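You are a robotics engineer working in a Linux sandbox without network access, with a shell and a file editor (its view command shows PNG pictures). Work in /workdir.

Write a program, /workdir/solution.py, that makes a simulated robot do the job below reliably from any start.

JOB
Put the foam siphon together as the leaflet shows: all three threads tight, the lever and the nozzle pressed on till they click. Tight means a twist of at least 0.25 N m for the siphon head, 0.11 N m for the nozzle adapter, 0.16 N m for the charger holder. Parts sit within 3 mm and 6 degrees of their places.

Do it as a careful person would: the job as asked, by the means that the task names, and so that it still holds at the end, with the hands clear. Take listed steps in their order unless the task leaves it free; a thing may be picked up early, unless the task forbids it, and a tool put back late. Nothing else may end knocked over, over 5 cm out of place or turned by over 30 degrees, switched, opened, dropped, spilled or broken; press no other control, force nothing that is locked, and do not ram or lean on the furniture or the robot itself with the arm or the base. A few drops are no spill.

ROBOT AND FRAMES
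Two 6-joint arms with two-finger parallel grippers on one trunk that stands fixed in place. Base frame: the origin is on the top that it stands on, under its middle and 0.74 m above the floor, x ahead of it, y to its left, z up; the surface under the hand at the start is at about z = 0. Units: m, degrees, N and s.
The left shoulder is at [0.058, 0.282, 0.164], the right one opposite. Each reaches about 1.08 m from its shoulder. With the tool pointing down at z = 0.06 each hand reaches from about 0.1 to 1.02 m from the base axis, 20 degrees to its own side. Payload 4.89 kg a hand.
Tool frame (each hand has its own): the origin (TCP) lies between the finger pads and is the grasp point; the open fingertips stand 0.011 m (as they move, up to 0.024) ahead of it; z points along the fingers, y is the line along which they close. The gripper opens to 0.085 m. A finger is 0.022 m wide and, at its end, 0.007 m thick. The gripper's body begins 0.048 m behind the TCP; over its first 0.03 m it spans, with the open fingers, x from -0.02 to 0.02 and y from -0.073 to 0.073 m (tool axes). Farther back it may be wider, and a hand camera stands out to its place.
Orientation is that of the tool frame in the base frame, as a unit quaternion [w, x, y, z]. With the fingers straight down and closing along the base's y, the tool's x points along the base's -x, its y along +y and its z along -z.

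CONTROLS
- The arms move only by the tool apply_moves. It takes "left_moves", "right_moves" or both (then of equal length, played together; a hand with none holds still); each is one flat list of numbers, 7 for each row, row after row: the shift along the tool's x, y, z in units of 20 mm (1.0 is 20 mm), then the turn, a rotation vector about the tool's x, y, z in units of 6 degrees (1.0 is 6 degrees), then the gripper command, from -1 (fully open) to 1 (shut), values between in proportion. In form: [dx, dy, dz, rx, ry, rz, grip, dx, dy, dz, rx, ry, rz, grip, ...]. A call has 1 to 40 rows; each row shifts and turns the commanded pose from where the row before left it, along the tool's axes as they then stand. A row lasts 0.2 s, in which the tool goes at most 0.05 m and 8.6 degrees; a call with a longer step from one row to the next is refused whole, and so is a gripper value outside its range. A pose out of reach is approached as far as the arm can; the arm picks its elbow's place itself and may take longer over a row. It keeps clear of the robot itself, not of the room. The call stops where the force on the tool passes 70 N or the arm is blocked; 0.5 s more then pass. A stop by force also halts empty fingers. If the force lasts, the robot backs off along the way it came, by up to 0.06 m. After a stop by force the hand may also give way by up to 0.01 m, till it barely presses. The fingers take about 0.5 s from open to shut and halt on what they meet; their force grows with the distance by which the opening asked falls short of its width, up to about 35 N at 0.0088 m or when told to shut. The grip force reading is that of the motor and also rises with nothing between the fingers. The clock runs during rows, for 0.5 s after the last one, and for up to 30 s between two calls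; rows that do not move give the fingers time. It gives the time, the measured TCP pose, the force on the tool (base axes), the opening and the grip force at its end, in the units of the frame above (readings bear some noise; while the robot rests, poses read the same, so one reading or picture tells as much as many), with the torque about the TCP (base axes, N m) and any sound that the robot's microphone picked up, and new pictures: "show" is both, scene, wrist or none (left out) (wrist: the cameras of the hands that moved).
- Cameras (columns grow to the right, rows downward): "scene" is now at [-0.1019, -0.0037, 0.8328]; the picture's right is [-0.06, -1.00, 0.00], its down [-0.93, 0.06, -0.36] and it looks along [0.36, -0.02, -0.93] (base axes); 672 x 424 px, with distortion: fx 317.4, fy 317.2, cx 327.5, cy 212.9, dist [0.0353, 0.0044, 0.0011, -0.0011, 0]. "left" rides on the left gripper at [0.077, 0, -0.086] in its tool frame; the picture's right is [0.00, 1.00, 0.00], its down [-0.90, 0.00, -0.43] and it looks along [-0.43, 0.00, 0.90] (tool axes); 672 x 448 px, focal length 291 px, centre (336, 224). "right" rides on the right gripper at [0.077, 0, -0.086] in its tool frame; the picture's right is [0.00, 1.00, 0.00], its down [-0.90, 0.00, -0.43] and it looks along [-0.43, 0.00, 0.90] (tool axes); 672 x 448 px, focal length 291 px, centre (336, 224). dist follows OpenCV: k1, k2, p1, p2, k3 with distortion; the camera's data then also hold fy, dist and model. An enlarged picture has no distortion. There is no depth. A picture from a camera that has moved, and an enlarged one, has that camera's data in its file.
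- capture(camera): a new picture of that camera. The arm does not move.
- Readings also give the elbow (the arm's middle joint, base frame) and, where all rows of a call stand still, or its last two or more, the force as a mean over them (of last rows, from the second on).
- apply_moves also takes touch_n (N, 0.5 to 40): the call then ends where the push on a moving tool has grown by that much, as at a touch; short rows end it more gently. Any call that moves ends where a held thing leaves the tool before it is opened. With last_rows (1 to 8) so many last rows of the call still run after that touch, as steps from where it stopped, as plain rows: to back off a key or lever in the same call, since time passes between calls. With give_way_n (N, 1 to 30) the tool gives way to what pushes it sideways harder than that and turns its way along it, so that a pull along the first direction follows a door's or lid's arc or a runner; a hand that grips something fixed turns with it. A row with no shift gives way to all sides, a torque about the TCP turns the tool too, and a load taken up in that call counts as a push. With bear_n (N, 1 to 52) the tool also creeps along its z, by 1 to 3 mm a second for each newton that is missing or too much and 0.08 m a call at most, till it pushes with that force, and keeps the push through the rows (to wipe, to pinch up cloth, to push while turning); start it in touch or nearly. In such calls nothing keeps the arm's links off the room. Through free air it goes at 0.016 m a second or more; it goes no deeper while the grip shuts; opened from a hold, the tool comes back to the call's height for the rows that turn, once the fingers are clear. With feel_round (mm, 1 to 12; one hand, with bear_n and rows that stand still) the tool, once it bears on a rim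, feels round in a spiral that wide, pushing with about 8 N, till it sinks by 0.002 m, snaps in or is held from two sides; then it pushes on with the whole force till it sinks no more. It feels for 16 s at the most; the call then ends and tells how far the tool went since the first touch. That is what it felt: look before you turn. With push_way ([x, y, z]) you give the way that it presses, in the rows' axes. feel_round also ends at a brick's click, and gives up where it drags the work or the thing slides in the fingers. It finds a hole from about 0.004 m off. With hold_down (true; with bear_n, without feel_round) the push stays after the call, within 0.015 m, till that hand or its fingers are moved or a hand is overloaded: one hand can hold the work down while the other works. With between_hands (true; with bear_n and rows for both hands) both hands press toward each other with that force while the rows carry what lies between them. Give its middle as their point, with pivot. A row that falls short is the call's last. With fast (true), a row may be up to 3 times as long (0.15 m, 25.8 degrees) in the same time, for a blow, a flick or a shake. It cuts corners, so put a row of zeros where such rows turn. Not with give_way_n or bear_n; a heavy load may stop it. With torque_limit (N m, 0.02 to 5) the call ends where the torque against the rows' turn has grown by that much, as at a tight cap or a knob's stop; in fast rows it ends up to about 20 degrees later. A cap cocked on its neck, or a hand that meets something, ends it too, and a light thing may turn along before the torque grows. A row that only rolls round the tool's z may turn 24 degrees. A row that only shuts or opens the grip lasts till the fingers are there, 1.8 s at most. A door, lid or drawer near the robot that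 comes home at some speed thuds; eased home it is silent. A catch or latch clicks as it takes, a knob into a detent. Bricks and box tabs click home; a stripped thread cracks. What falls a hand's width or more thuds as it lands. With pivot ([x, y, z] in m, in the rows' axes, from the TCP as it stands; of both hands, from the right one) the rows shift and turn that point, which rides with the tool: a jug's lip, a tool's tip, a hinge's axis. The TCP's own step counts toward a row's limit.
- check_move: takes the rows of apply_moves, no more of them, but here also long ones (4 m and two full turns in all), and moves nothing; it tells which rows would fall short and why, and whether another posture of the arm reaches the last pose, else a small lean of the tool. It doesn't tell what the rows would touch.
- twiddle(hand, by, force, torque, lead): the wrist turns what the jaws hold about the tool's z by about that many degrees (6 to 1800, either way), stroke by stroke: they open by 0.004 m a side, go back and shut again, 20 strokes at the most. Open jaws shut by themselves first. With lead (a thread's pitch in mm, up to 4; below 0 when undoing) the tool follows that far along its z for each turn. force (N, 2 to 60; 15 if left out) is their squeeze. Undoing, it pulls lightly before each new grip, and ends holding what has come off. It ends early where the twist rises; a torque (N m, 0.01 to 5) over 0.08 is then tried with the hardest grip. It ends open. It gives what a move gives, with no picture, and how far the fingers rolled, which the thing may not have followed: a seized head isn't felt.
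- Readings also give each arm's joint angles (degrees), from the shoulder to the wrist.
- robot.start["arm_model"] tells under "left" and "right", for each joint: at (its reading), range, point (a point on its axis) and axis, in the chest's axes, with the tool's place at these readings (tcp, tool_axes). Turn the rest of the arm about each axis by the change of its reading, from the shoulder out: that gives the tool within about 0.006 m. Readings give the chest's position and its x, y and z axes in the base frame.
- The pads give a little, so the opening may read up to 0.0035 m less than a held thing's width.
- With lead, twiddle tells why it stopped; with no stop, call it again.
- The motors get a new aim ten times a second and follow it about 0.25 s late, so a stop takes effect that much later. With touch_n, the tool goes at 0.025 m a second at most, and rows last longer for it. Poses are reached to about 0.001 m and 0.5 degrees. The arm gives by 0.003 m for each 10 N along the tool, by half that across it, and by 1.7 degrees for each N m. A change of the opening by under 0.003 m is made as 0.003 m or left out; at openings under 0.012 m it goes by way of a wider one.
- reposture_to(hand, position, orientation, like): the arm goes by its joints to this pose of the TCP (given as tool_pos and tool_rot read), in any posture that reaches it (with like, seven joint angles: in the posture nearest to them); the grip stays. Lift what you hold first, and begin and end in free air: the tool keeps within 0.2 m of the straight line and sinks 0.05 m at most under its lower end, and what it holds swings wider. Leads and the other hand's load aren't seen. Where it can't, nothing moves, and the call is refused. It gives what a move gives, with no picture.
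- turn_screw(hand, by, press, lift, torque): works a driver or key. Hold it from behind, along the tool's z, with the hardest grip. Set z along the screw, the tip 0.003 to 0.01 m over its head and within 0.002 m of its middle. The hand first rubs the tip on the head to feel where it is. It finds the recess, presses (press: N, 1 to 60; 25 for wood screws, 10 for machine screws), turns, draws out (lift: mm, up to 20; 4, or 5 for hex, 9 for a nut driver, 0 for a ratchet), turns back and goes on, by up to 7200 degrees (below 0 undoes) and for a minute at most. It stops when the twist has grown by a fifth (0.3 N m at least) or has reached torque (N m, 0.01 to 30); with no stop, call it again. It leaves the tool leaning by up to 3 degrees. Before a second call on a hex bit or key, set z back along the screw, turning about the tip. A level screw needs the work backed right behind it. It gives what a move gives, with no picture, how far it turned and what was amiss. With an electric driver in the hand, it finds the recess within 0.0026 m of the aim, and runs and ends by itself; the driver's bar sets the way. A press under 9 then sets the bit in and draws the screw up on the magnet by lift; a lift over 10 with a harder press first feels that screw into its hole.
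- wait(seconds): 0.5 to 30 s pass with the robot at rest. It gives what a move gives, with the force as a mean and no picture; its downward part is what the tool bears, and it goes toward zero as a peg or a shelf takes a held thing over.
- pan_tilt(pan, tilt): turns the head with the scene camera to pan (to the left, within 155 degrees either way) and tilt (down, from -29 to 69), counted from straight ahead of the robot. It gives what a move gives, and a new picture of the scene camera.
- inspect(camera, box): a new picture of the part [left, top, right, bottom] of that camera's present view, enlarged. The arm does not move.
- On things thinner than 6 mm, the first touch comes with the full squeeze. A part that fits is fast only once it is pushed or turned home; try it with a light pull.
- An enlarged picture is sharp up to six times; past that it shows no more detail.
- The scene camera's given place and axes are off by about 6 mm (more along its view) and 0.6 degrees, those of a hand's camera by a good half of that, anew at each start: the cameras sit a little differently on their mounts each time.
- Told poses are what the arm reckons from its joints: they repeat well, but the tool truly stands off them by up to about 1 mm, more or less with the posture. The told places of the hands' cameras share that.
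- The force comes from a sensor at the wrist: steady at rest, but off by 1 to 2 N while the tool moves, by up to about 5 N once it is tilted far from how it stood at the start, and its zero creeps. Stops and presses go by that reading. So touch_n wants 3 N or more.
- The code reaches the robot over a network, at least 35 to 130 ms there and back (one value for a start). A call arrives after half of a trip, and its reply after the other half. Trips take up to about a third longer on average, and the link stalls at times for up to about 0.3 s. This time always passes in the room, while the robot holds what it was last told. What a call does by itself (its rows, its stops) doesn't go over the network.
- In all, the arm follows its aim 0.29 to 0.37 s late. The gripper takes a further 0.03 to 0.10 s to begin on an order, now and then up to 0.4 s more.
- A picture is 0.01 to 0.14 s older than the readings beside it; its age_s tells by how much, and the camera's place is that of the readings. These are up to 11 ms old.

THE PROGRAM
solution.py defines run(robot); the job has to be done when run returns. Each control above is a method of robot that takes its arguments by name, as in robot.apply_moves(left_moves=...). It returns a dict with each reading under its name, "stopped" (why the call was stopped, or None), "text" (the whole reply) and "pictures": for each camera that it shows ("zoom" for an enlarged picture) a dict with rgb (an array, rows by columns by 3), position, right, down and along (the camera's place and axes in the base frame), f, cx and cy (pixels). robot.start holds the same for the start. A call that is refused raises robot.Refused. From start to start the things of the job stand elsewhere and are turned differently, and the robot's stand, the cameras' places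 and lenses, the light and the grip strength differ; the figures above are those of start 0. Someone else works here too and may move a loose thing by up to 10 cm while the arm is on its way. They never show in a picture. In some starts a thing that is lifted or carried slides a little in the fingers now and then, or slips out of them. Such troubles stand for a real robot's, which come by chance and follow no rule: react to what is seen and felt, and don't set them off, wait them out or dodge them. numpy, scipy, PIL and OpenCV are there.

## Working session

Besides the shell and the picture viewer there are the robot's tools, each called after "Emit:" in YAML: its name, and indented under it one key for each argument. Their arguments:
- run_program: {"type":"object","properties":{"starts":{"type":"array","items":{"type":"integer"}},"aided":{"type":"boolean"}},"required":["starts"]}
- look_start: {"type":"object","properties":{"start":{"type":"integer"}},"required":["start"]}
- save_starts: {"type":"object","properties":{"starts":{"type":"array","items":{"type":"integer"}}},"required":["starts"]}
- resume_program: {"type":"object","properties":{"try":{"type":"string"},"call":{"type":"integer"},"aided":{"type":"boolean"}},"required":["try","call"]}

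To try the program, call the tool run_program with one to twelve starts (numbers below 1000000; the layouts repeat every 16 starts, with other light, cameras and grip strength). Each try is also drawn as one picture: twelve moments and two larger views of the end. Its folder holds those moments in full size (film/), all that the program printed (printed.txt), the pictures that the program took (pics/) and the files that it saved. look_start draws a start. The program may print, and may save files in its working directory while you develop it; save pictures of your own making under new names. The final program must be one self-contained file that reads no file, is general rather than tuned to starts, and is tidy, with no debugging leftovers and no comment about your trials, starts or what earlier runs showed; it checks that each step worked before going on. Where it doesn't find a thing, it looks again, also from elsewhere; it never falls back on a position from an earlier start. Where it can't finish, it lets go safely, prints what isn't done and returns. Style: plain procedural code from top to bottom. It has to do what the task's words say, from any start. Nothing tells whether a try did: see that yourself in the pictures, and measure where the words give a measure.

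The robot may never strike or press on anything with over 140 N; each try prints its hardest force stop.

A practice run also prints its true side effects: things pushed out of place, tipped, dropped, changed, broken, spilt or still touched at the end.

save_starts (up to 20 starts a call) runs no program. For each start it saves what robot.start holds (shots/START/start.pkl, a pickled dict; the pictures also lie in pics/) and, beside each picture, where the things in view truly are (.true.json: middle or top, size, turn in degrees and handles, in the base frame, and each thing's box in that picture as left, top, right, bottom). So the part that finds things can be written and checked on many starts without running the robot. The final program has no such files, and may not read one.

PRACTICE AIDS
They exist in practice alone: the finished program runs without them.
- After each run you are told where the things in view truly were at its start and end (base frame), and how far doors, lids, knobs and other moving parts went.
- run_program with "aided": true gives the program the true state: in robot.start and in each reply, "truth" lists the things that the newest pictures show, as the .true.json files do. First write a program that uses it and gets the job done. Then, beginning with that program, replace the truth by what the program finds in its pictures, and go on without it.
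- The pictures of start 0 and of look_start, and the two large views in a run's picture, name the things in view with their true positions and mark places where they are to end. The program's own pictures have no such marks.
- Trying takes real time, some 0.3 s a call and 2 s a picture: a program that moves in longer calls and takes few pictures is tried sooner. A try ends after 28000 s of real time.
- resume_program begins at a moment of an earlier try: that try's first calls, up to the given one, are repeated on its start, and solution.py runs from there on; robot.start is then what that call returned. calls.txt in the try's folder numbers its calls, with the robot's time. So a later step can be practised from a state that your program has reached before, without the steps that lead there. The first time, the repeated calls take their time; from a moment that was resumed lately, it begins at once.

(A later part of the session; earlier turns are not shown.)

```bash
cd /workdir; cat dev/p0_head.py dev/p1_shapes.py dev/p2_arm.py
```

```text
"""Put the foam siphon together with two arms and their hand cameras."""
import itertools
from types import SimpleNamespace

import cv2
import numpy as np
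from scipy.spatial.distance import cdist
from scipy.spatial.transform import Rotation

HANDS = ("left", "right")
SIDE = {"left": 1, "right": -1}
OTHER = {"left": "right", "right": "left"}
UP = np.array([0.0, 0.0, 1.0])
FULL_OPENING = 0.085

# All that is known at present about the robot and the things on the table.
W = SimpleNamespace()


class Trouble(Exception):
    """A step did not work out."""


def attempt(step, *arguments):
    """Try a step and tell whether it worked."""
    try:
        step(*arguments)
    except (Trouble, W.robot.Refused) as trouble:
        print(f"{step.__name__}: {trouble}")
        return False
    return True


# ---------------------------------------------------------------- poses (4 x 4 matrices)

def turn(axis, degrees):
    c, s = np.cos(np.radians(degrees)), np.sin(np.radians(degrees))
    i, j = {"x": (1, 2), "y": (2, 0), "z": (0, 1)}[axis]
    pose = np.eye(4)
    pose[i, i], pose[i, j], pose[j, i], pose[j, j] = c, -s, s, c
    return pose


def shift(x, y, z):
    pose = np.eye(4)
    pose[:3, 3] = x, y, z
    return pose


def twist(vector):
    """The pose for a shift (m) followed by a rotation vector (rad)."""
    pose = shift(*vector[:3])
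    pose[:3, :3] = cv2.Rodrigues(np.array(vector[3:], float))[0]
    return pose


def untwist(pose):
    return np.r_[pose[:3, 3], Rotation.from_matrix(pose[:3, :3]).as_rotvec()]


def inverse(pose):
    result = np.eye(4)
    result[:3, :3] = pose[:3, :3].T
    result[:3, 3] = -pose[:3, :3].T @ pose[:3, 3]
    return result


def apply(pose, points):
    return np.asarray(points) @ pose[:3, :3].T + pose[:3, 3]


def unit(vectors):
    return vectors / (np.linalg.norm(vectors, axis=-1, keepdims=True) + 1e-12)


def angle(a, b):
    return float(np.degrees(np.arccos(np.clip(unit(a) @ unit(b), -1, 1))))


def heading(vector):
    return float(np.degrees(np.arctan2(vector[1], vector[0])))


def raised(pose, height):
    return shift(0, 0, height) @ pose


def between(a, b, share):
    """The pose that share of the straight way from a to b."""
    return a @ twist(share * untwist(inverse(a) @ b))


DOWN = turn("y", 180)


# ---------------------------------------------------------------- shapes (dimensions in mm)

CELL = 0.0002


def lathe(profile, at=(0, 0, 0)):
    """A turned solid from the (radius, height) corners of its section, counterclockwise."""
    profile = np.array(profile, float) / 1000
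    radius, low, high = profile[:, 0].max(), profile[:, 1].min(), profile[:, 1].max()
    cells = np.zeros((int((high - low) / CELL) + 5, int(radius / CELL) + 3), np.uint8)
    cv2.fillPoly(cells, [np.round((profile - (0, low)) / CELL + (0, 2)).astype(np.int32)], 1)
    return SimpleNamespace(profile=profile, pose=shift(*np.divide(at, 1000)),
                           normals=unit((np.roll(profile, -1, 0) - profile)[:, ::-1] * (1, -1)),
                           box=np.array([(-radius, -radius, low), (radius, radius, high)]),
                           cells=cv2.erode(cells, np.ones((3, 3), np.uint8)) > 0)


def block(low, high, pose=np.eye(4)):
    return SimpleNamespace(profile=None, pose=pose, box=np.array([low, high], float) / 1000)


def rod_balls(a, b, radius):
    """A rod as balls (x, y, z, radius)."""
    count = int(np.linalg.norm(np.subtract(b, a)) / (0.6 * radius)) + 2
    return np.c_[np.linspace(a, b, count), np.full(count, radius)]


def box_balls(low, high, radius):
    """A box as balls that about fill it."""
    low, high = np.array(low, float), np.array(high, float)
    radius = min(radius, (high - low).min() / 2)
    ticks = [np.linspace(a + 0.7 * radius, b - 0.7 * radius, max(1, round((b - a) / (1.6 * radius))))
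             if b - a > 2.4 * radius else [(a + b) / 2] for a, b in zip(low, high)]
    return np.array([(*point, 1.15 * radius) for point in itertools.product(*ticks)])


def moved(pose, balls):
    return np.c_[apply(pose, balls[:, :3]), balls[:, 3]]


def solid_balls(solid):
    """Balls that about fill a solid."""
    if solid.profile is None:
        low, high = solid.box
        thick = max(0.02 * (high - low).max() - (high - low).min() / 2, 0)
        return moved(solid.pose, box_balls(low - thick, high + thick, max(0.008, 0.07 * (high - low).max())))
    balls, (_, _, low), (radius, _, high) = [], *solid.box
    size = min(radius / 2.5, (high - low) / 2)
    heights = low + CELL * np.arange(len(solid.cells))
    for z in np.linspace(low + 0.9 * size, high - 0.9 * size, round((high - low) / size / 1.3)):
        ring = (np.flatnonzero(solid.cells[np.abs(heights - z) < 0.6 * size].any(0)).max() + 2) * CELL - 0.9 * size
        phi = np.linspace(0, 2 * np.pi, max(1, int(5 * ring / size)), endpoint=False)
        balls += [(ring * np.cos(a), ring * np.sin(a), z, size) for a in phi]
        balls += [(0, 0, z, size)] if ring < 3 * size else []
    return moved(solid.pose, np.array(balls))


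def solid_corners(solid):
    if solid.profile is None:
        return list(itertools.product(*solid.box.T))
    return [(r * np.cos(a), r * np.sin(a), z) for r, z in solid.profile for a in np.radians(range(0, 360, 15))]


def shape(*solids, covers=()):
    """A thing made of solids. Its covers are other solids, which only hide parts of it."""
    balls = np.vstack([solid_balls(solid) for solid in solids])
    corners = np.vstack([apply(solid.pose, solid_corners(solid)) for solid in solids])
    low, high = corners.min(0), corners.max(0)
    return SimpleNamespace(solids=solids, covers=covers, balls=balls, corners=corners, middle=(low + high) / 2,
                           size=(high - low).max())


def cup(radius, bore, low, high, x, y):
    return lathe([(0, low), (radius, low), (radius, high), (bore, high), (bore, low + 1), (0, low + 1)], (x, y, 0))


SHAPES = {
    "bottle": shape(lathe([(0, 0), (26, 0), (29, 3), (29, 115.5), (22.5, 130), (22.5, 146), (19.9, 146), (18.9, 145),
                           (18.9, 130), (25, 115.5), (25, 4), (0, 4)])),
    "sieve": shape(lathe([(0, 0), (16, 0), (16, 24), (22, 24), (22, 26.5), (15, 26.5), (15, 36), (11.7, 36),
                          (11.7, 2), (0, 2)])),
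    "gasket": shape(lathe([(16.1, 0), (22.1, 0), (22.1, 5), (16.1, 5)])),
    "head": shape(lathe([(23, 0), (29, 0), (29, 32.3), (27.3, 34), (0, 34), (0, 28), (23, 28)]),
                  cup(11.8, 10.3, 34, 56, 15, 0), cup(7, 4.8, 34, 48, -15.3, 0), block((-6, -23.5, 34), (0, -17.5, 42))),
    "valve": shape(lathe([(0, 0), (2.2, 0), (3.5, 1.3), (3.5, 14), (6.1, 14), (6.1, 22.6), (4.7, 24), (0, 24)])),
    "adapter": shape(lathe([(8.2, 0), (9.7, 0), (10.4, 2.5), (10.4, 24), (7.7, 26), (4, 26), (4, 35), (3, 36), (0, 36),
                            (0, 22), (7.3, 22), (7.3, 1)])),
    "lever": shape(block((-8, -6.5, 0), (8, 6.5, 16)),
                   block((-8, -43, -2.1), (8, 0, 2.1), shift(0, -0.0065, 0.013) @ turn("x", 36))),
    "charger": shape(lathe([(0, 0), (4.3, 0), (4.3, 5), (8.9, 13.7), (8.9, 56), (6.7, 61.6), (3.8, 65), (0, 65)])),
    "holder": shape(lathe([(12.3, 0), (15, 0), (15, 56.8), (9.4, 60), (0, 60), (0, 56), (12.3, 56)])),
    "nozzle": shape(lathe([(5.6, 0), (8, 0), (8, 29.4), (6.5, 42), (4.4, 42), (4.6, 1)])),
    "black rack": shape(block((-85, -80, 0), (85, 80, 8)), cup(21, 18, 8, 34, 46, 42), cup(9, 4, 8, 21, -43, -48),
                        lathe([(0, 8), (17, 8), (17, 20), (13, 20), (13, 24), (0, 24)], (45, -40, 0))),
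    "white rack": shape(block((-85, -80, 0), (85, 80, 8)), cup(13, 9.5, 8, 36, 52, 44), block((-57, -57, 8), (-43, -43, 24))),
    "blue rack": shape(block((-45, -90, 0), (45, 90, 16))),
    "soda gun": shape(block((-35, -80, 16), (35, 80, 55)), block((55, -120, 0), (300, 120, 80)),
                      block((-5, 150, 0), (400, 330, 270))),
    "leaflet": shape(block((-210, 0, 0), (210, 3, 278), shift(0, -0.096, 0.003) @ turn("x", -20))),
}

PARTS = ("bottle", "sieve", "gasket", "head", "valve", "adapter", "lever", "charger", "holder", "nozzle")
ON_FOOT, ON_SIDE, ON_TOP = np.eye(4), turn("x", 90), turn("x", 180)
for name, tint, height, rests in (
        ("bottle", "red", 0.05, [ON_FOOT, ON_SIDE]),
        ("sieve", "shiny", 0.028, [ON_FOOT, turn("x", 76), ON_TOP]),
        ("gasket", "blue", 0.02, [ON_FOOT, turn("x", 28), ON_SIDE]),
        ("head", "shiny", 0.035, [ON_FOOT, ON_SIDE, turn("y", 160)]),
        ("valve", "white", 0.019, [ON_FOOT, ON_SIDE, ON_TOP]),
        ("adapter", "shiny", 0.014, [ON_SIDE, ON_FOOT]),
        ("lever", "dark", 0.01, [turn("y", 90), turn("y", -90), turn("x", 144), turn("x", -19)]),
        ("charger", "gold", 0.03, [ON_FOOT, ON_SIDE]),
        ("holder", "dark", 0.018, [ON_SIDE, ON_FOOT, ON_TOP]),
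        ("nozzle", "green", 0.01, [ON_SIDE, ON_FOOT, ON_TOP]),
        ("black rack", "black", 0.008, [ON_FOOT]),
        ("white rack", "white", 0.008, [ON_FOOT]),
        ("blue rack", "navy", 0.016, [ON_FOOT])):
    SHAPES[name].tint, SHAPES[name].height, SHAPES[name].rests = tint, height, rests

# The open finger pads in the tool frame, by which a hand's camera is set true.
PADS = shape(*[block((x, min(side * a, side * b), -26.5), (11, max(side * a, side * b), z))
               for side in (1, -1) for x, a, b, z in ((-11, 42.55, 43.8, 11), (7.5, 43.8, 48.9, 7.8))])


# ---------------------------------------------------------------- the arms

LOWEST = np.array([-165.0, -90, 8, -62, 8, -171])
HIGHEST = np.array([165.0, 105, 151, 268, 165, 171])
UPPER_ARM, FOREARM, WRIST_ASIDE, WRIST_AHEAD, WRIST_TO_TCP = 0.425, 0.392, 0.134, 0.1, 0.242


def shoulder(hand):
    return np.array([0.06, SIDE[hand] * 0.42, 0.164])


def link_frames(hand, q):
    s = SIDE[hand]
    base = shift(*shoulder(hand)) @ turn("z", -s * q[0])
    upper = base @ turn("y", q[1])
    fore = upper @ shift(0, 0, UPPER_ARM) @ turn("y", q[2])
    wrist = fore @ shift(0, -s * WRIST_ASIDE, FOREARM) @ turn("y", -q[3])
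    flange = wrist @ shift(WRIST_AHEAD, 0, 0) @ turn("x", s * (q[4] - 90))
    return base, upper, fore, wrist, flange @ shift(0, 0, -WRIST_TO_TCP) @ turn("z", s * q[5]) @ DOWN


def joints_for(hand, tool):
    """The joint angles for a pose of the tool with the elbow up, or None if it is out of reach."""
    s = SIDE[hand]
    wrist = tool[:3, 3] - WRIST_TO_TCP * tool[:3, 2] - shoulder(hand)
    reach = np.hypot(wrist[0], wrist[1])
    if reach < WRIST_ASIDE + 0.02:
        return None
    pan = (heading(wrist) + np.degrees(np.arcsin(s * WRIST_ASIDE / reach)) + 180) % 360 - 180
    local = turn("z", -pan) @ tool
    roll = np.degrees(np.arcsin(np.clip(local[1, 2], -1, 1)))
    pitch = np.degrees(np.arctan2(-local[0, 2], -local[2, 2]))
    x, _, z = apply(turn("z", -pan), wrist) - WRIST_AHEAD * turn("y", pitch)[:3, 0]
    cosine = (x * x + z * z - UPPER_ARM ** 2 - FOREARM ** 2) / (2 * UPPER_ARM * FOREARM)
    if abs(cosine) > 1:
        return None
    elbow = np.arccos(cosine)
    lift = np.degrees(np.arctan2(x, z) - np.arctan2(FOREARM * np.sin(elbow), UPPER_ARM + FOREARM * cosine))
    spin = heading((turn("x", -roll) @ turn("y", -pitch) @ local @ DOWN)[:3, 0])
    elbow = np.degrees(elbow)
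    q = np.array([-s * pan, lift, elbow, lift + elbow - pitch, 90 + s * roll, s * spin])
    return q if np.all(q > LOWEST) and np.all(q < HIGHEST) else None


def arm_rods(hand, q):
    """The links as rounded rods (both ends, radius), from the foot to the gripper's body; and the tool."""
    s = SIDE[hand]
    base, upper, fore, wrist, tool = link_frames(hand, q)
    rods = [(base, (0, 0, -0.16), (0, 0, -0.1), 0.075),
            (base, (0, 0, -0.1), (0, 0, 0.02), 0.062),
            (upper, (0, -s * 0.04, 0), (0, -s * 0.16, 0), 0.064),
            (upper, (0, -s * 0.138, 0.04), (0, -s * 0.138, UPPER_ARM), 0.052),
            (fore, (0, -s * 0.155, 0), (0, -s * 0.025, 0), 0.062),
            (fore, (0, -s * 0.007, 0), (0, -s * 0.007, FOREARM), 0.042),
            (wrist, (0, s * 0.147, 0), (0, s * 0.01, 0), 0.043),
            (wrist, (-0.015, 0, 0), (0.1, 0, 0), 0.043),
            (tool, (0, 0, -0.262), (0, 0, -0.105), 0.042)]
    ends = np.array([apply(frame, [a, b]) for frame, a, b, _ in rods])
    return ends, np.array([rod[3] for rod in rods]), tool


def fingertip(opening):
    """How far the fingertips stand ahead of the TCP."""
    return np.sqrt(0.0572 ** 2 - (opening / 2 - 0.005) ** 2) - 0.0325


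def hand_boxes(opening):
    """Fingers, linkage, palm and camera as boxes (low corner, high corner) in the tool frame."""
    tip, y = fingertip(opening), opening / 2
    finger = [[(-0.011, y, tip - 0.038), (0.011, y + 0.007, tip)],
              [(-0.011, y + 0.007, tip - 0.040), (0.011, y + 0.014, tip - 0.005)],
              [(-0.019, y, tip - 0.056), (0.019, y + 0.032, tip - 0.038)],
              [(-0.014, 0, -0.092), (0.014, 0.062 + 0.14 * opening, tip - 0.056)]]
    mirrored = [[(a[0], -b[1], a[2]), (b[0], -a[1], b[2])] for a, b in finger]
    return np.array(finger + mirrored + [[(-0.020, -0.043, -0.1), (0.020, 0.043, -0.048)],
                                         [(-0.038, -0.028, -0.1), (0.038, 0.028, -0.078)],
                                         [(-0.059, -0.019, -0.125), (-0.036, 0.019, -0.078)],
                                         [(0.036, -0.014, -0.122), (0.099, 0.014, -0.078)]])


def arm_balls(hand, q, opening):
    ends, radii, tool = arm_rods(hand, q)
    links = [rod_balls(a, b, radius) for (a, b), radius in zip(ends, radii)]
    return np.vstack(links + [moved(tool, box_balls(*box, 0.014)) for box in hand_boxes(opening)])


def gap_to_rods(ends, radii, balls):
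    along = ends[:, 1] - ends[:, 0]
    offset = balls[None, :, :3] - ends[:, None, 0]
    share = np.clip(np.einsum("rbi,ri->rb", offset, along) / (along ** 2).sum(1)[:, None], 0, 1)
    offset = offset - share[..., None] * along[:, None]
    return np.sqrt(np.einsum("rbi,rbi->rb", offset, offset)) - radii[:, None] - balls[:, 3]


def gap_to_boxes(boxes, tool, balls):
    local = apply(inverse(tool), balls[:, :3])[None]
    outside = np.maximum(np.maximum(boxes[:, None, 0] - local, local - boxes[:, None, 1]), 0)
    return np.sqrt(np.einsum("rbi,rbi->rb", outside, outside)) - balls[:, 3]


MAST = np.vstack([rod_balls((0, 0, 0), (0, 0, 0.075), 0.052),
                  box_balls((-0.13, -0.026, 0.09), (0.055, 0.026, 0.13), 0.013),
                  rod_balls((0, 0, 0.12), (-0.15, 0, 0.78), 0.023),
                  [(-0.14, 0, 0.82, 0.09)]])
# The window wall behind the table (as one huge ball), and the bench on the right with all that is on it.
ROOM = np.vstack([(100.69, 0, 0.4, 100), rod_balls((0.36, -0.95, 0), (0.36, -1.6, 0), 0.3)])
```

```bash
cd /workdir; cat dev/p3_move.py dev/p4_camera.py
```

```text
# ---------------------------------------------------------------- moving

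PARKED = np.array([-115.0, -2, 90, 88, 90, 0])
JOINT_WEIGHTS = np.array([1, 1, 1, 0.8, 0.8, 0.4])
ROBOT_MARGIN = 0.008
ARM_MARGIN = 0.024
LINK_MARGINS = np.array([0, 0, -0.004, 0.016, 0.02, 0.032, 0.024, 0.02, 0.006])
PLATE = 0.008  # the height of the racks' plates
FLOORS = np.array([-0.006, -0.006, PLATE, PLATE] * 2 + [PLATE] * 4)  # how low each of a hand's boxes may go


def take_in(reply):
    """Note the readings of a reply."""
    W.reply = reply
    W.heard += str(reply.get("heard", ""))
    for hand in HANDS:
        w, x, y, z = reply[hand + "_tool_rot"]
        W.tool[hand] = shift(*reply[hand + "_tool_pos"])
        W.tool[hand][:3, :3] = Rotation.from_quat([x, y, z, w]).as_matrix()
        W.q[hand] = np.delete(reply[hand + "_joint angles"], 2)
        W.opening[hand] = reply[hand + "_opening"]
        if W.held[hand]:
            W.pose[W.held[hand]] = W.tool[hand] @ W.grip[hand]
    return reply


def send(hand, steps, **options):
    """Move a tool by these steps (shift and rotation vector), one row each, with its fingers as they are asked to be."""
    grip = float(np.clip(1 - 2 * W.asked[hand] / FULL_OPENING, -1, 1))
    rows = [[*(step[:3] / 0.02), *(np.degrees(step[3:]) / 6), grip] for step in steps]
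    reply = take_in(W.robot.apply_moves(**{hand + "_moves": np.ravel(rows).tolist()}, **options))
    if W.held[hand] and ("left the tool" in (reply["stopped"] or "") or "thud" in str(reply.get("heard"))):
        check_load(hand)
    return reply


def play(hand, poses, rest=2, **options):
    """Take the tool through these poses, and then let it rest for some rows."""
    steps = [untwist(inverse(a) @ b) for a, b in zip([W.tool[hand]] + poses, poses)]
    return send(hand, steps + [np.zeros(6)] * rest, **options)


def line(start, goal, step=0.04, degrees=8.0):
    """Poses on the straight way to a goal."""
    way = untwist(inverse(start) @ goal)
    count = int(max(np.linalg.norm(way[:3]) / step, np.degrees(np.linalg.norm(way[3:])) / degrees)) + 1
    return [start @ twist(way * (i + 1) / count) for i in range(count)]


def follow(hand, poses, **options):
    """Play any number of poses. Tells whether the arm was stopped on the way."""
    while len(poses) > 38:
        if play(hand, poses[:38], 1, **options)["stopped"]:
            return True
        poses = line(W.tool[hand], poses[38]) + poses[39:]
    return bool(play(hand, poses, **options)["stopped"])


def straight(hand, goal, step=0.03, **options):
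    return follow(hand, line(W.tool[hand], goal, step), **options)


def set_fingers(hand, opening):
    W.asked[hand] = opening
    return play(hand, [])


def miss(a, b):
    """How far two poses are apart, in m and in degrees."""
    way = untwist(inverse(a) @ b)
    return np.linalg.norm(way[:3]), np.degrees(np.linalg.norm(way[3:]))


def is_plate(balls):
    return np.abs(balls[:, 2] - PLATE / 2) < 1e-4


def obstacles(hand, leave_out=(), other_q=None):
    """All that this hand must not meet, as balls."""
    other = OTHER[hand]
    things = balls_of(set(W.pose) - {*leave_out, W.held[hand], None if other_q is None else W.held[other]})
    arm = arm_balls(other, W.q[other] if other_q is None else other_q, W.opening[other])
    arm[:, 3] += np.where(arm[:, 3] > 0.03, ARM_MARGIN, ROBOT_MARGIN)
    return np.vstack([ROOM, MAST + (0, 0, 0, ROBOT_MARGIN), arm, things[~is_plate(things)]])


def clearance(hand, q, opening, balls, load=None):
    """The least gap between the arm, with the load in its hand, and the balls or the table. Below zero if it meets itself."""
    ends, radii, tool = arm_rods(hand, q)
    boxes, padded = hand_boxes(opening), radii + LINK_MARGINS
    near = balls[np.linalg.norm(balls[:, :3] - tool[:3, 3], axis=1) - balls[:, 3] < 0.2]
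    inner = np.vstack([rod_balls(*ends[i], radii[i] + ROBOT_MARGIN) for i in (0, 1, 2, 3)])
    own = np.vstack([inner, rod_balls(*ends[5], radii[5] + ROBOT_MARGIN)])
    if min(gap_to_boxes(boxes, tool, own).min(), gap_to_rods(ends[7:], radii[7:], inner).min()) < 0:
        return -1.0
    lowest = tool[2, 3] + np.minimum(boxes[:, 0] * tool[2, :3], boxes[:, 1] * tool[2, :3]).sum(1)
    gaps = [gap_to_rods(ends[2:], padded[2:], balls).min(), gap_to_boxes(boxes, tool, near).min(initial=1),
            (ends[5:, :, 2].min(1) - padded[5:]).min() - PLATE, (lowest - FLOORS).min()]
    if load is not None:
        load, near = moved(tool, load), np.vstack([near, own])
        gaps += [(cdist(load[:, :3], near[:, :3]) - load[:, 3:] - near[:, 3]).min(), (load[:, 2] - load[:, 3]).min()]
    return min(gaps)


def room(hand, tool, opening, balls, load=None):
    """The clearance at a pose of the tool; far below zero if it is out of reach."""
    q = joints_for(hand, tool)
    return -1.0 if q is None else clearance(hand, q, opening, balls, load)


def load_of(hand):
    return moved(W.grip[hand], SHAPES[W.held[hand]].balls) if W.held[hand] else None


def joint_line(a, b):
    count = int(np.abs((b - a) * (1, 1, 1, 1, 1, 0.7)).max() / 4) + 1
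    return [a + (b - a) * (i + 1) / count for i in range(count)]


def tool_line(hand, a, b):
    """Joint angles along a straight way of the tool, or None if the arm cannot follow it."""
    way = [joints_for(hand, pose) for pose in [a] + line(a, b, 0.02, 6)]
    if any(q is None for q in way) or np.abs(np.diff(way, axis=0)).max() > 25:
        return None
    return way[1:]


def travel_height():
    """A height for the TCP at which a hand and its load pass over the siphon, wherever that stands."""
    return max(0.27, balls_of(W.built)[:, 2].max(initial=0) + 0.085)


def plain_routes(hand, q_goal):
    """Ways to a posture: straight if it is near, else up, across and down. A load is not lifted more than need be."""
    start, goal = W.tool[hand], link_frames(hand, q_goal)[-1]
    distance, degrees = miss(start, goal)
    if distance < (0.22 if W.held[hand] else 0.12) and degrees < 100:
        yield tool_line(hand, start, goal)
    low = [0.13, 0.2] if W.held[hand] and max(start[2, 3], goal[2, 3]) < 0.2 else []
    for height in low + list(travel_height() + np.array([0, 0.06, 0.12, 0.18])):
        above_start, above_goal = (raised(pose, max(0, height - pose[2, 3])) for pose in (start, goal))
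        rise, sink = tool_line(hand, start, above_start), tool_line(hand, goal, above_goal)
        if rise and sink:
            yield rise + joint_line(rise[-1], sink[-1]) + sink[-2::-1] + [q_goal]


def winding_route(hand, q_goal, is_clear):
    """A way round all that is in between, found by growing a tree of clear ways from either end till they meet."""
    def branch(tree, way, postures):
        for q in itertools.takewhile(is_clear, postures):
            way = way + [q]
            tree.append(way)
        return way

    def grow(tree, target, steps=None):
        way = tree[np.argmin(np.abs(np.array([way[-1] for way in tree]) - target) @ JOINT_WEIGHTS)]
        return branch(tree, way, joint_line(way[-1], target)[:steps])

    trees = [[[W.q[hand]]], [[q_goal]]]
    for tree, (back, up) in itertools.product(trees, ((0, 0.25), (0.1, 0.1), (0.1, 0))):
        pose = link_frames(hand, tree[0][0])[-1]
        branch(tree, tree[0], tool_line(hand, pose, raised(pose @ shift(0, 0, -back), up)) or [])
    for count in range(400):
        near, far = trees[count % 2], trees[1 - count % 2]
        target = near[W.dice.integers(len(near))][-1] + W.dice.normal(0, 25, 6) / JOINT_WEIGHTS
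        out = grow(near, np.clip(target, LOWEST, HIGHEST), 8)
        back = grow(far, out[-1])
        if np.allclose(out[-1], back[-1]):
            route = back + out[::-1] if count % 2 else out + back[::-1]
            for _ in range(30):
                i, j = sorted(W.dice.choice(len(route), 2, replace=False))
                cut = joint_line(route[i], route[j])
                if len(cut) < j - i and all(map(is_clear, cut)):
                    route = route[:i + 1] + cut + route[j + 1:]
            return route
    return None


def plan_route(hand, q_goal):
    """A route that keeps well clear of everything; near its ends it may be as close as they are."""
    balls, load = obstacles(hand), load_of(hand)
    ends = np.array([W.tool[hand][:3, 3], link_frames(hand, q_goal)[-1][:3, 3]])
    at_ends = np.array([clearance(hand, q, W.opening[hand], balls, load) for q in (W.q[hand], q_goal)])

    def is_clear(q):
        tool = link_frames(hand, q)[-1]
        away = np.linalg.norm(ends - tool[:3, 3], axis=1)
        needed = min(0.015, (np.minimum(at_ends, 0.006) - 0.002 + 0.05 * away).min())
        followed = joints_for(hand, tool)
        return (followed is not None and np.abs(followed - q).max() < 1
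                and clearance(hand, q, W.opening[hand], balls, load) > needed)

    for route in plain_routes(hand, q_goal):
        if route and all(is_clear(route[i]) for i in W.dice.permutation(len(route))):
            return route
    return winding_route(hand, q_goal, is_clear)


def rows_along(hand, route):
    """As few poses as the limits of a row allow, along a route."""
    fine, last = [], W.q[hand]
    for q in route:
        fine += [link_frames(hand, last + (q - last) * share)[-1] for share in (0.25, 0.5, 0.75, 1)]
        last = q
    poses, anchor = [], W.tool[hand]
    for pose, following in zip(fine, fine[1:]):
        distance, degrees = miss(anchor, following)
        if distance > 0.045 or degrees > 8.2:
            poses += line(anchor, pose, 0.048, 8.4)
            anchor = pose
    return poses + line(anchor, fine[-1], 0.048, 8.4)


def reached(hand, goal):
    """Bring the tool to a pose through free air. Tells whether there was a way."""
    if room(hand, goal, W.opening[hand], obstacles(hand), load_of(hand)) < -0.002:
        return False
    for _ in range(3):
        distance, degrees = miss(W.tool[hand], goal)
        if distance < 0.002 and degrees < 1:
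            return True
        route = plan_route(hand, joints_for(hand, goal))
        if route is None:
            return False
        follow(hand, rows_along(hand, route))
        note("stopped", hand, W.tool[hand][:3, 3], W.q[hand], extra(), quiet=not W.reply["stopped"])  #D
        if "force" in (W.reply["stopped"] or ""):
            raise Trouble(f"the {hand} arm met something on its way")
    distance, degrees = miss(W.tool[hand], goal)
    return distance < 0.003 and degrees < 1.5


def travel(hand, goal):
    if not reached(hand, goal):
        raise Trouble(f"no free way for the {hand} arm")


def park(hand):
    """Swing an arm out of the way, after the other one if that is in its way."""
    if not reached(hand, link_frames(hand, PARKED)[-1]):
        for arm in (OTHER[hand], hand):
            travel(arm, link_frames(arm, PARKED)[-1])


def begin(robot):
    W.robot, W.dice = robot, np.random.default_rng(0)
    W.tool, W.q, W.opening, W.grip, W.pose, W.table_colour = {}, {}, {}, {}, {}, {}
    W.built, W.heard, W.holder, W.tries = [], "", None, 0
    W.held = dict.fromkeys(HANDS)
    W.asked = dict.fromkeys(HANDS, FULL_OPENING)
    take_in(robot.start)
    W.lens = robot.start["pictures"]
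    W.told_mount = {hand: inverse(W.tool[hand]) @ told_camera(W.lens[hand]) for hand in HANDS}
    W.mount = dict(W.told_mount)


# ---------------------------------------------------------------- pictures, and fitting shapes to them

def told_camera(picture):
    told = shift(*picture["position"])
    axes = np.array([picture["right"], picture["down"], picture["along"]], float).T
    told[:3, :3] = Rotation.from_matrix(axes).as_matrix()
    return told


def make_view(hand, picture):
    """A picture with the pose of the tool, and with the parts of the robot that may hide things in it."""
    ends, radii, _ = arm_rods(hand, W.q[hand])
    robot = [rod_balls(a, b, radius) for (a, b), radius in zip(ends[:4], radii)]
    robot += [MAST, arm_balls(OTHER[hand], W.q[OTHER[hand]], W.opening[OTHER[hand]])]
    return SimpleNamespace(hand=hand, tool=told_camera(picture) @ inverse(W.told_mount[hand]), opening=W.opening[hand],
                           rgb=np.array(picture["rgb"], np.uint8), f=picture["f"], robot=np.vstack(robot),
                           middle=np.array([picture["cx"], picture["cy"]]) - 0.5, edges={})


def camera_of(view):
    return view.tool @ W.mount[view.hand]


def project(view, points):
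    local = apply(inverse(camera_of(view)), points)
    return view.middle + view.f * local[..., :2] / np.maximum(local[..., 2:], 1e-3)


def in_frame(view, pixels, border=3):
    return np.all((pixels > border) & (pixels < np.array(view.rgb.shape[1::-1]) - 1 - border), axis=-1)


def sample(image, pixels):
    """The picture's values at a table (rows by columns) of places."""
    return cv2.remap(image, pixels.astype(np.float32), None, cv2.INTER_LINEAR, borderMode=cv2.BORDER_REPLICATE)


def solid_outline(solid, eye, spacing):
    """Points, directions and weights of the lines that a solid shows to an eye, all in the solid's frame."""
    lines, rings = [], []
    if solid.profile is None:
        sides = np.array([eye < solid.box[0], eye > solid.box[1]])
        for k, a, b in itertools.product(range(3), (0, 1), (0, 1)):
            i, j = (k + 1) % 3, (k + 2) % 3
            ends = solid.box.copy()
            ends[:, i], ends[:, j] = solid.box[a, i], solid.box[b, j]
            if sides[a, i] or sides[b, j]:
                lines.append((*ends, 0.5 if sides[a, i] and sides[b, j] else 1))
    else:
        corners, normals = solid.profile, solid.normals
        bearing, reach = np.arctan2(eye[1], eye[0]), np.hypot(eye[0], eye[1])
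        for (r, z), (r2, z2), normal, before in zip(corners, np.roll(corners, -1, 0), normals, np.roll(normals, 1, 0)):
            cosine = (normal @ (r, z - eye[2])) / (normal[0] * reach + 1e-12)
            for phi in bearing + np.arccos(cosine) * np.array([1, -1]) if abs(cosine) < 1 and r + r2 else ():
                u = np.array([np.cos(phi), np.sin(phi)])
                lines.append((np.r_[r * u, z], np.r_[r2 * u, z2], 1))
            phi = bearing + np.linspace(0, 2 * np.pi, int(2 * np.pi * r / spacing), endpoint=False)
            toward = np.c_[reach * np.cos(phi - bearing) - r, np.full(len(phi), eye[2] - z)]
            facing = (toward @ normal > 0).astype(int) + (toward @ before > 0)
            weight = np.where(facing == 1, 1.0, np.where(facing == 2, 0.5 * (normal @ before < 0.85), 0))
            rings.append(np.c_[r * np.cos(phi), r * np.sin(phi), 0 * phi + z, -np.sin(phi), np.cos(phi), 0 * phi, weight])
    for a, b, weight in lines:
        count = round(np.linalg.norm(b - a) / spacing)
        shares = (np.arange(count)[:, None] + 0.5) / max(count, 1)
        rings.append(np.c_[a + shares * (b - a), np.tile([*unit(b - a), weight], (count, 1))])
    rows = np.vstack(rings)
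    return rows[rows[:, 6] > 0]


def behind_boxes(boxes, points, eye):
    way = (eye - points + 1e-9)[:, None, None, :]
    shares = (boxes[None] - points[:, None, None, :]) / way
    enter, leave = shares.min(2).max(2), shares.max(2).min(2)
    return ((enter < leave) & (leave > 0) & (enter < 1)).any(1)


def behind_balls(balls, points, eye):
    away, ranges = np.linalg.norm(balls[:, :3] - eye, axis=1), np.linalg.norm(points - eye, axis=1)
    toward, sights = (balls[:, :3] - eye) / away[:, None], (points - eye) / ranges[:, None]
    width = np.arcsin(np.minimum(balls[:, 3] / away, 1))
    middle = unit(sights.sum(0))
    near = toward @ middle > np.cos(width + np.arccos((sights @ middle).min(initial=1)))
    return ((sights @ toward[near].T > np.cos(width[near])) & ((away + balls[:, 3])[near] < ranges[:, None])).any(1)


SIGHT_STEPS = np.r_[np.arange(0.0005, 0.03, 0.001), np.arange(0.03, 0.09, 0.002), np.arange(0.09, 0.17, 0.003)][:, None, None]


def behind_solid(solid, points, eye):
    if solid.profile is None:
        return behind_boxes(solid.box[None] + np.array([[0.0002], [-0.0002]]), points, eye)
    ray = (points + SIGHT_STEPS * unit(eye - points)) / CELL
    rows = np.clip(ray[..., 2] - solid.box[0, 2] / CELL + 2.5, 0, solid.cells.shape[0] - 1).astype(int)
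    columns = np.minimum(np.hypot(ray[..., 0], ray[..., 1]) + 0.5, solid.cells.shape[1] - 1).astype(int)
    return solid.cells[rows, columns].any(0)


def outline(shape, pose, view, spacing, blockers=None):
    """The lines of a shape that a view should show: points and directions in the shape's frame, and weights."""
    camera = camera_of(view)[:3, 3]
    eye = apply(inverse(pose), camera)
    rows = []
    for solid in shape.solids:
        part = solid_outline(solid, apply(inverse(solid.pose), eye), spacing)
        rows.append(np.c_[apply(solid.pose, part[:, :3]), part[:, 3:6] @ solid.pose[:3, :3].T, part[:, 6]])
    rows = np.vstack(rows)
    rows = rows[in_frame(view, project(view, apply(pose, rows[:, :3])))]
    for solid in (*shape.solids, *shape.covers):
        to_solid = inverse(solid.pose)
        rows = rows[~behind_solid(solid, apply(to_solid, rows[:, :3]), apply(to_solid, eye))]
    if blockers is not None:
        points, to_tool = apply(pose, rows[:, :3]), inverse(view.tool)
        hidden = behind_boxes(hand_boxes(view.opening)[:-1], apply(to_tool, points), apply(to_tool, camera))
        rows = rows[~hidden & ~behind_balls(np.vstack([blockers, view.robot]), points, camera)]
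    return rows[:, :3], rows[:, 3:6], rows[:, 6]


def pixels_and_normals(view, pose, points, directions):
    pixels = project(view, apply(pose, points))
    along = unit(project(view, apply(pose, points + 1e-4 * directions)) - pixels)
    return pixels, along[:, ::-1] * (1, -1)


def find_edges(view, pixels, normals, reach):
    """For each point, how far along its normal the nearest clear edge lies (pixels), and how clear it is."""
    blur = 1.5 if view.f > 600 else 0.7
    if "smooth" not in view.edges:
        view.edges["smooth"] = cv2.GaussianBlur(view.rgb.astype(np.float32), (0, 0), blur)
    steps = np.arange(-np.ceil(reach) - 3, np.ceil(reach) + 4)
    across = pixels[:, None] + steps[:, None] * normals[:, None]
    along = blur * normals[:, None, ::-1] * (1, -1)
    profile = sum(sample(view.edges["smooth"], across + k * along) for k in (-2, -1, 0, 1, 2)) / 5
    slope = np.linalg.norm(profile[:, 2:] - profile[:, :-2], axis=2) / 2
    before, here, after = slope[:, :-2], slope[:, 1:-1], slope[:, 2:]
    offsets = steps[2:-2] + np.clip(0.5 * (before - after) / (before - 2 * here + after - 1e-6), -0.5, 0.5)
    clear = ((here >= before) & (here > after)) * here ** 2 / (here ** 2 + (5 / blur) ** 2)
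    best = np.argmax(clear * here ** 0.25 * np.exp(-2 * (offsets / reach) ** 2), axis=1)
    rows = np.arange(len(pixels))
    return offsets[rows, best], clear[rows, best]


def fit(shape, pose, views, spread, reaches=(0.002, 0.0012, 0.0007, 0.0004), blockers=None, spacing=0.0012):
    """Move a shape till its lines lie on the pictures' edges. Gives the pose and the share of lines that do.

    The pose may stray from the given one by about spread (three shifts, three turns in degrees, in its own axes).
    """
    spread = np.array(spread) * (1, 1, 1, np.pi / 180, np.pi / 180, np.pi / 180)
    expected, agreement = pose, 0.0
    for reach in reaches:
        outlines = [outline(shape, pose, view, spacing, blockers) for view in views]
        for _ in range(3):
            matrix, pull, agreed, total = np.diag(spread ** -2), untwist(inverse(pose) @ expected) / spread ** 2, 0, 0
            for view, (points, directions, weights) in zip(views, outlines):
                if len(points) < 5:
                    continue
                camera = camera_of(view)
                local = apply(inverse(camera) @ pose, points)
                pixels, normals = pixels_and_normals(view, pose, points, directions)
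                window = max(reach * view.f / np.median(local[:, 2]), 1.5)
                offsets, clear = find_edges(view, pixels, normals, window)
                push = np.c_[normals, -(normals * local[:, :2]).sum(1) / local[:, 2]] * view.f / local[:, 2:]
                push = push @ camera[:3, :3].T @ pose[:3, :3]
                rates = np.c_[push, np.cross(points, push)]
                agrees = weights * clear / (1 + (1.6 * offsets / window) ** 4)
                trust = agrees * 6 / window ** 2 * min(1, 60 / len(points))
                matrix, pull = matrix + (rates.T * trust) @ rates, pull + (rates.T * trust) @ offsets
                agreed, total = agreed + agrees.sum(), total + weights.sum()
            pose, agreement = pose @ twist(np.linalg.solve(matrix, pull)), agreed / max(total, 25)
    return pose, agreement


def edge_map(view, level):
    """Where a picture, halved so many times, has edges, and their direction (as a doubled angle)."""
    if level not in view.edges:
        image = view.rgb.astype(np.float32)
        for _ in range(level):
            image = cv2.pyrDown(image)
        image = cv2.GaussianBlur(image, (0, 0), 0.7)
        dx, dy = (cv2.Sobel(image, -1, i, 1 - i, scale=1 / 8) for i in (1, 0))
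        xx, yy, xy = (dx * dx).sum(2), (dy * dy).sum(2), (dx * dy).sum(2)
        scale = xx + yy + 30 + 0.5 * cv2.GaussianBlur(xx + yy, (0, 0), 1.5)
        view.edges[level] = np.dstack([xx - yy, 2 * xy]) / scale[..., None]
    return view.edges[level]


def grid(step, x, y, z=0.0):
    """Shifts in steps of this size, up to x, y and z either way."""
    ticks = [step * np.arange(-round(size / step), round(size / step) + 1) for size in (x, y, z)]
    return np.array(list(itertools.product(*ticks)))


def search(shape, pose, views, shifts, step, blockers=None, tint=None):
    """The shift (base frame) that brings a shape's lines best onto edges, and its body onto a tint. With its score."""
    def shifted_pixels(view, points):
        camera = camera_of(view)
        local = apply(inverse(camera) @ pose, points).astype(np.float32) + (shifts @ camera[:3, :3]).astype(np.float32)[:, None]
        return view.middle.astype(np.float32) + np.float32(view.f) * local[..., :2] / local[..., 2:]

    edges, tinted, total = np.zeros(len(shifts)), 0, 20
    for view in views:
        points, directions, weights = outline(shape, pose, view, max(2 * step, shape.size / 25), blockers)
        if len(points) < 5:
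            continue
        _, normals = pixels_and_normals(view, pose, points, directions)
        scale = view.f / apply(inverse(camera_of(view)) @ pose, shape.middle)[2]
        level = int(np.clip(np.round(np.log2(0.8 * step * abs(scale))), 0, 4))
        doubled = np.c_[normals[:, 0] ** 2 - normals[:, 1] ** 2, 2 * normals[:, 0] * normals[:, 1]] * weights[:, None]
        found = sample(edge_map(view, level), shifted_pixels(view, points) / 2 ** level)
        edges, total = edges + found.reshape(len(shifts), -1) @ doubled.ravel().astype(np.float32), total + weights.sum()
        if tint:
            tinted = tinted + sample(tint_map(view, tint), shifted_pixels(view, shape.balls[:, :3])).mean(1)
    scores = edges / total + 0.4 * tinted / len(views)
    return shift(*shifts[np.argmax(scores)]) @ pose, scores.max()
```

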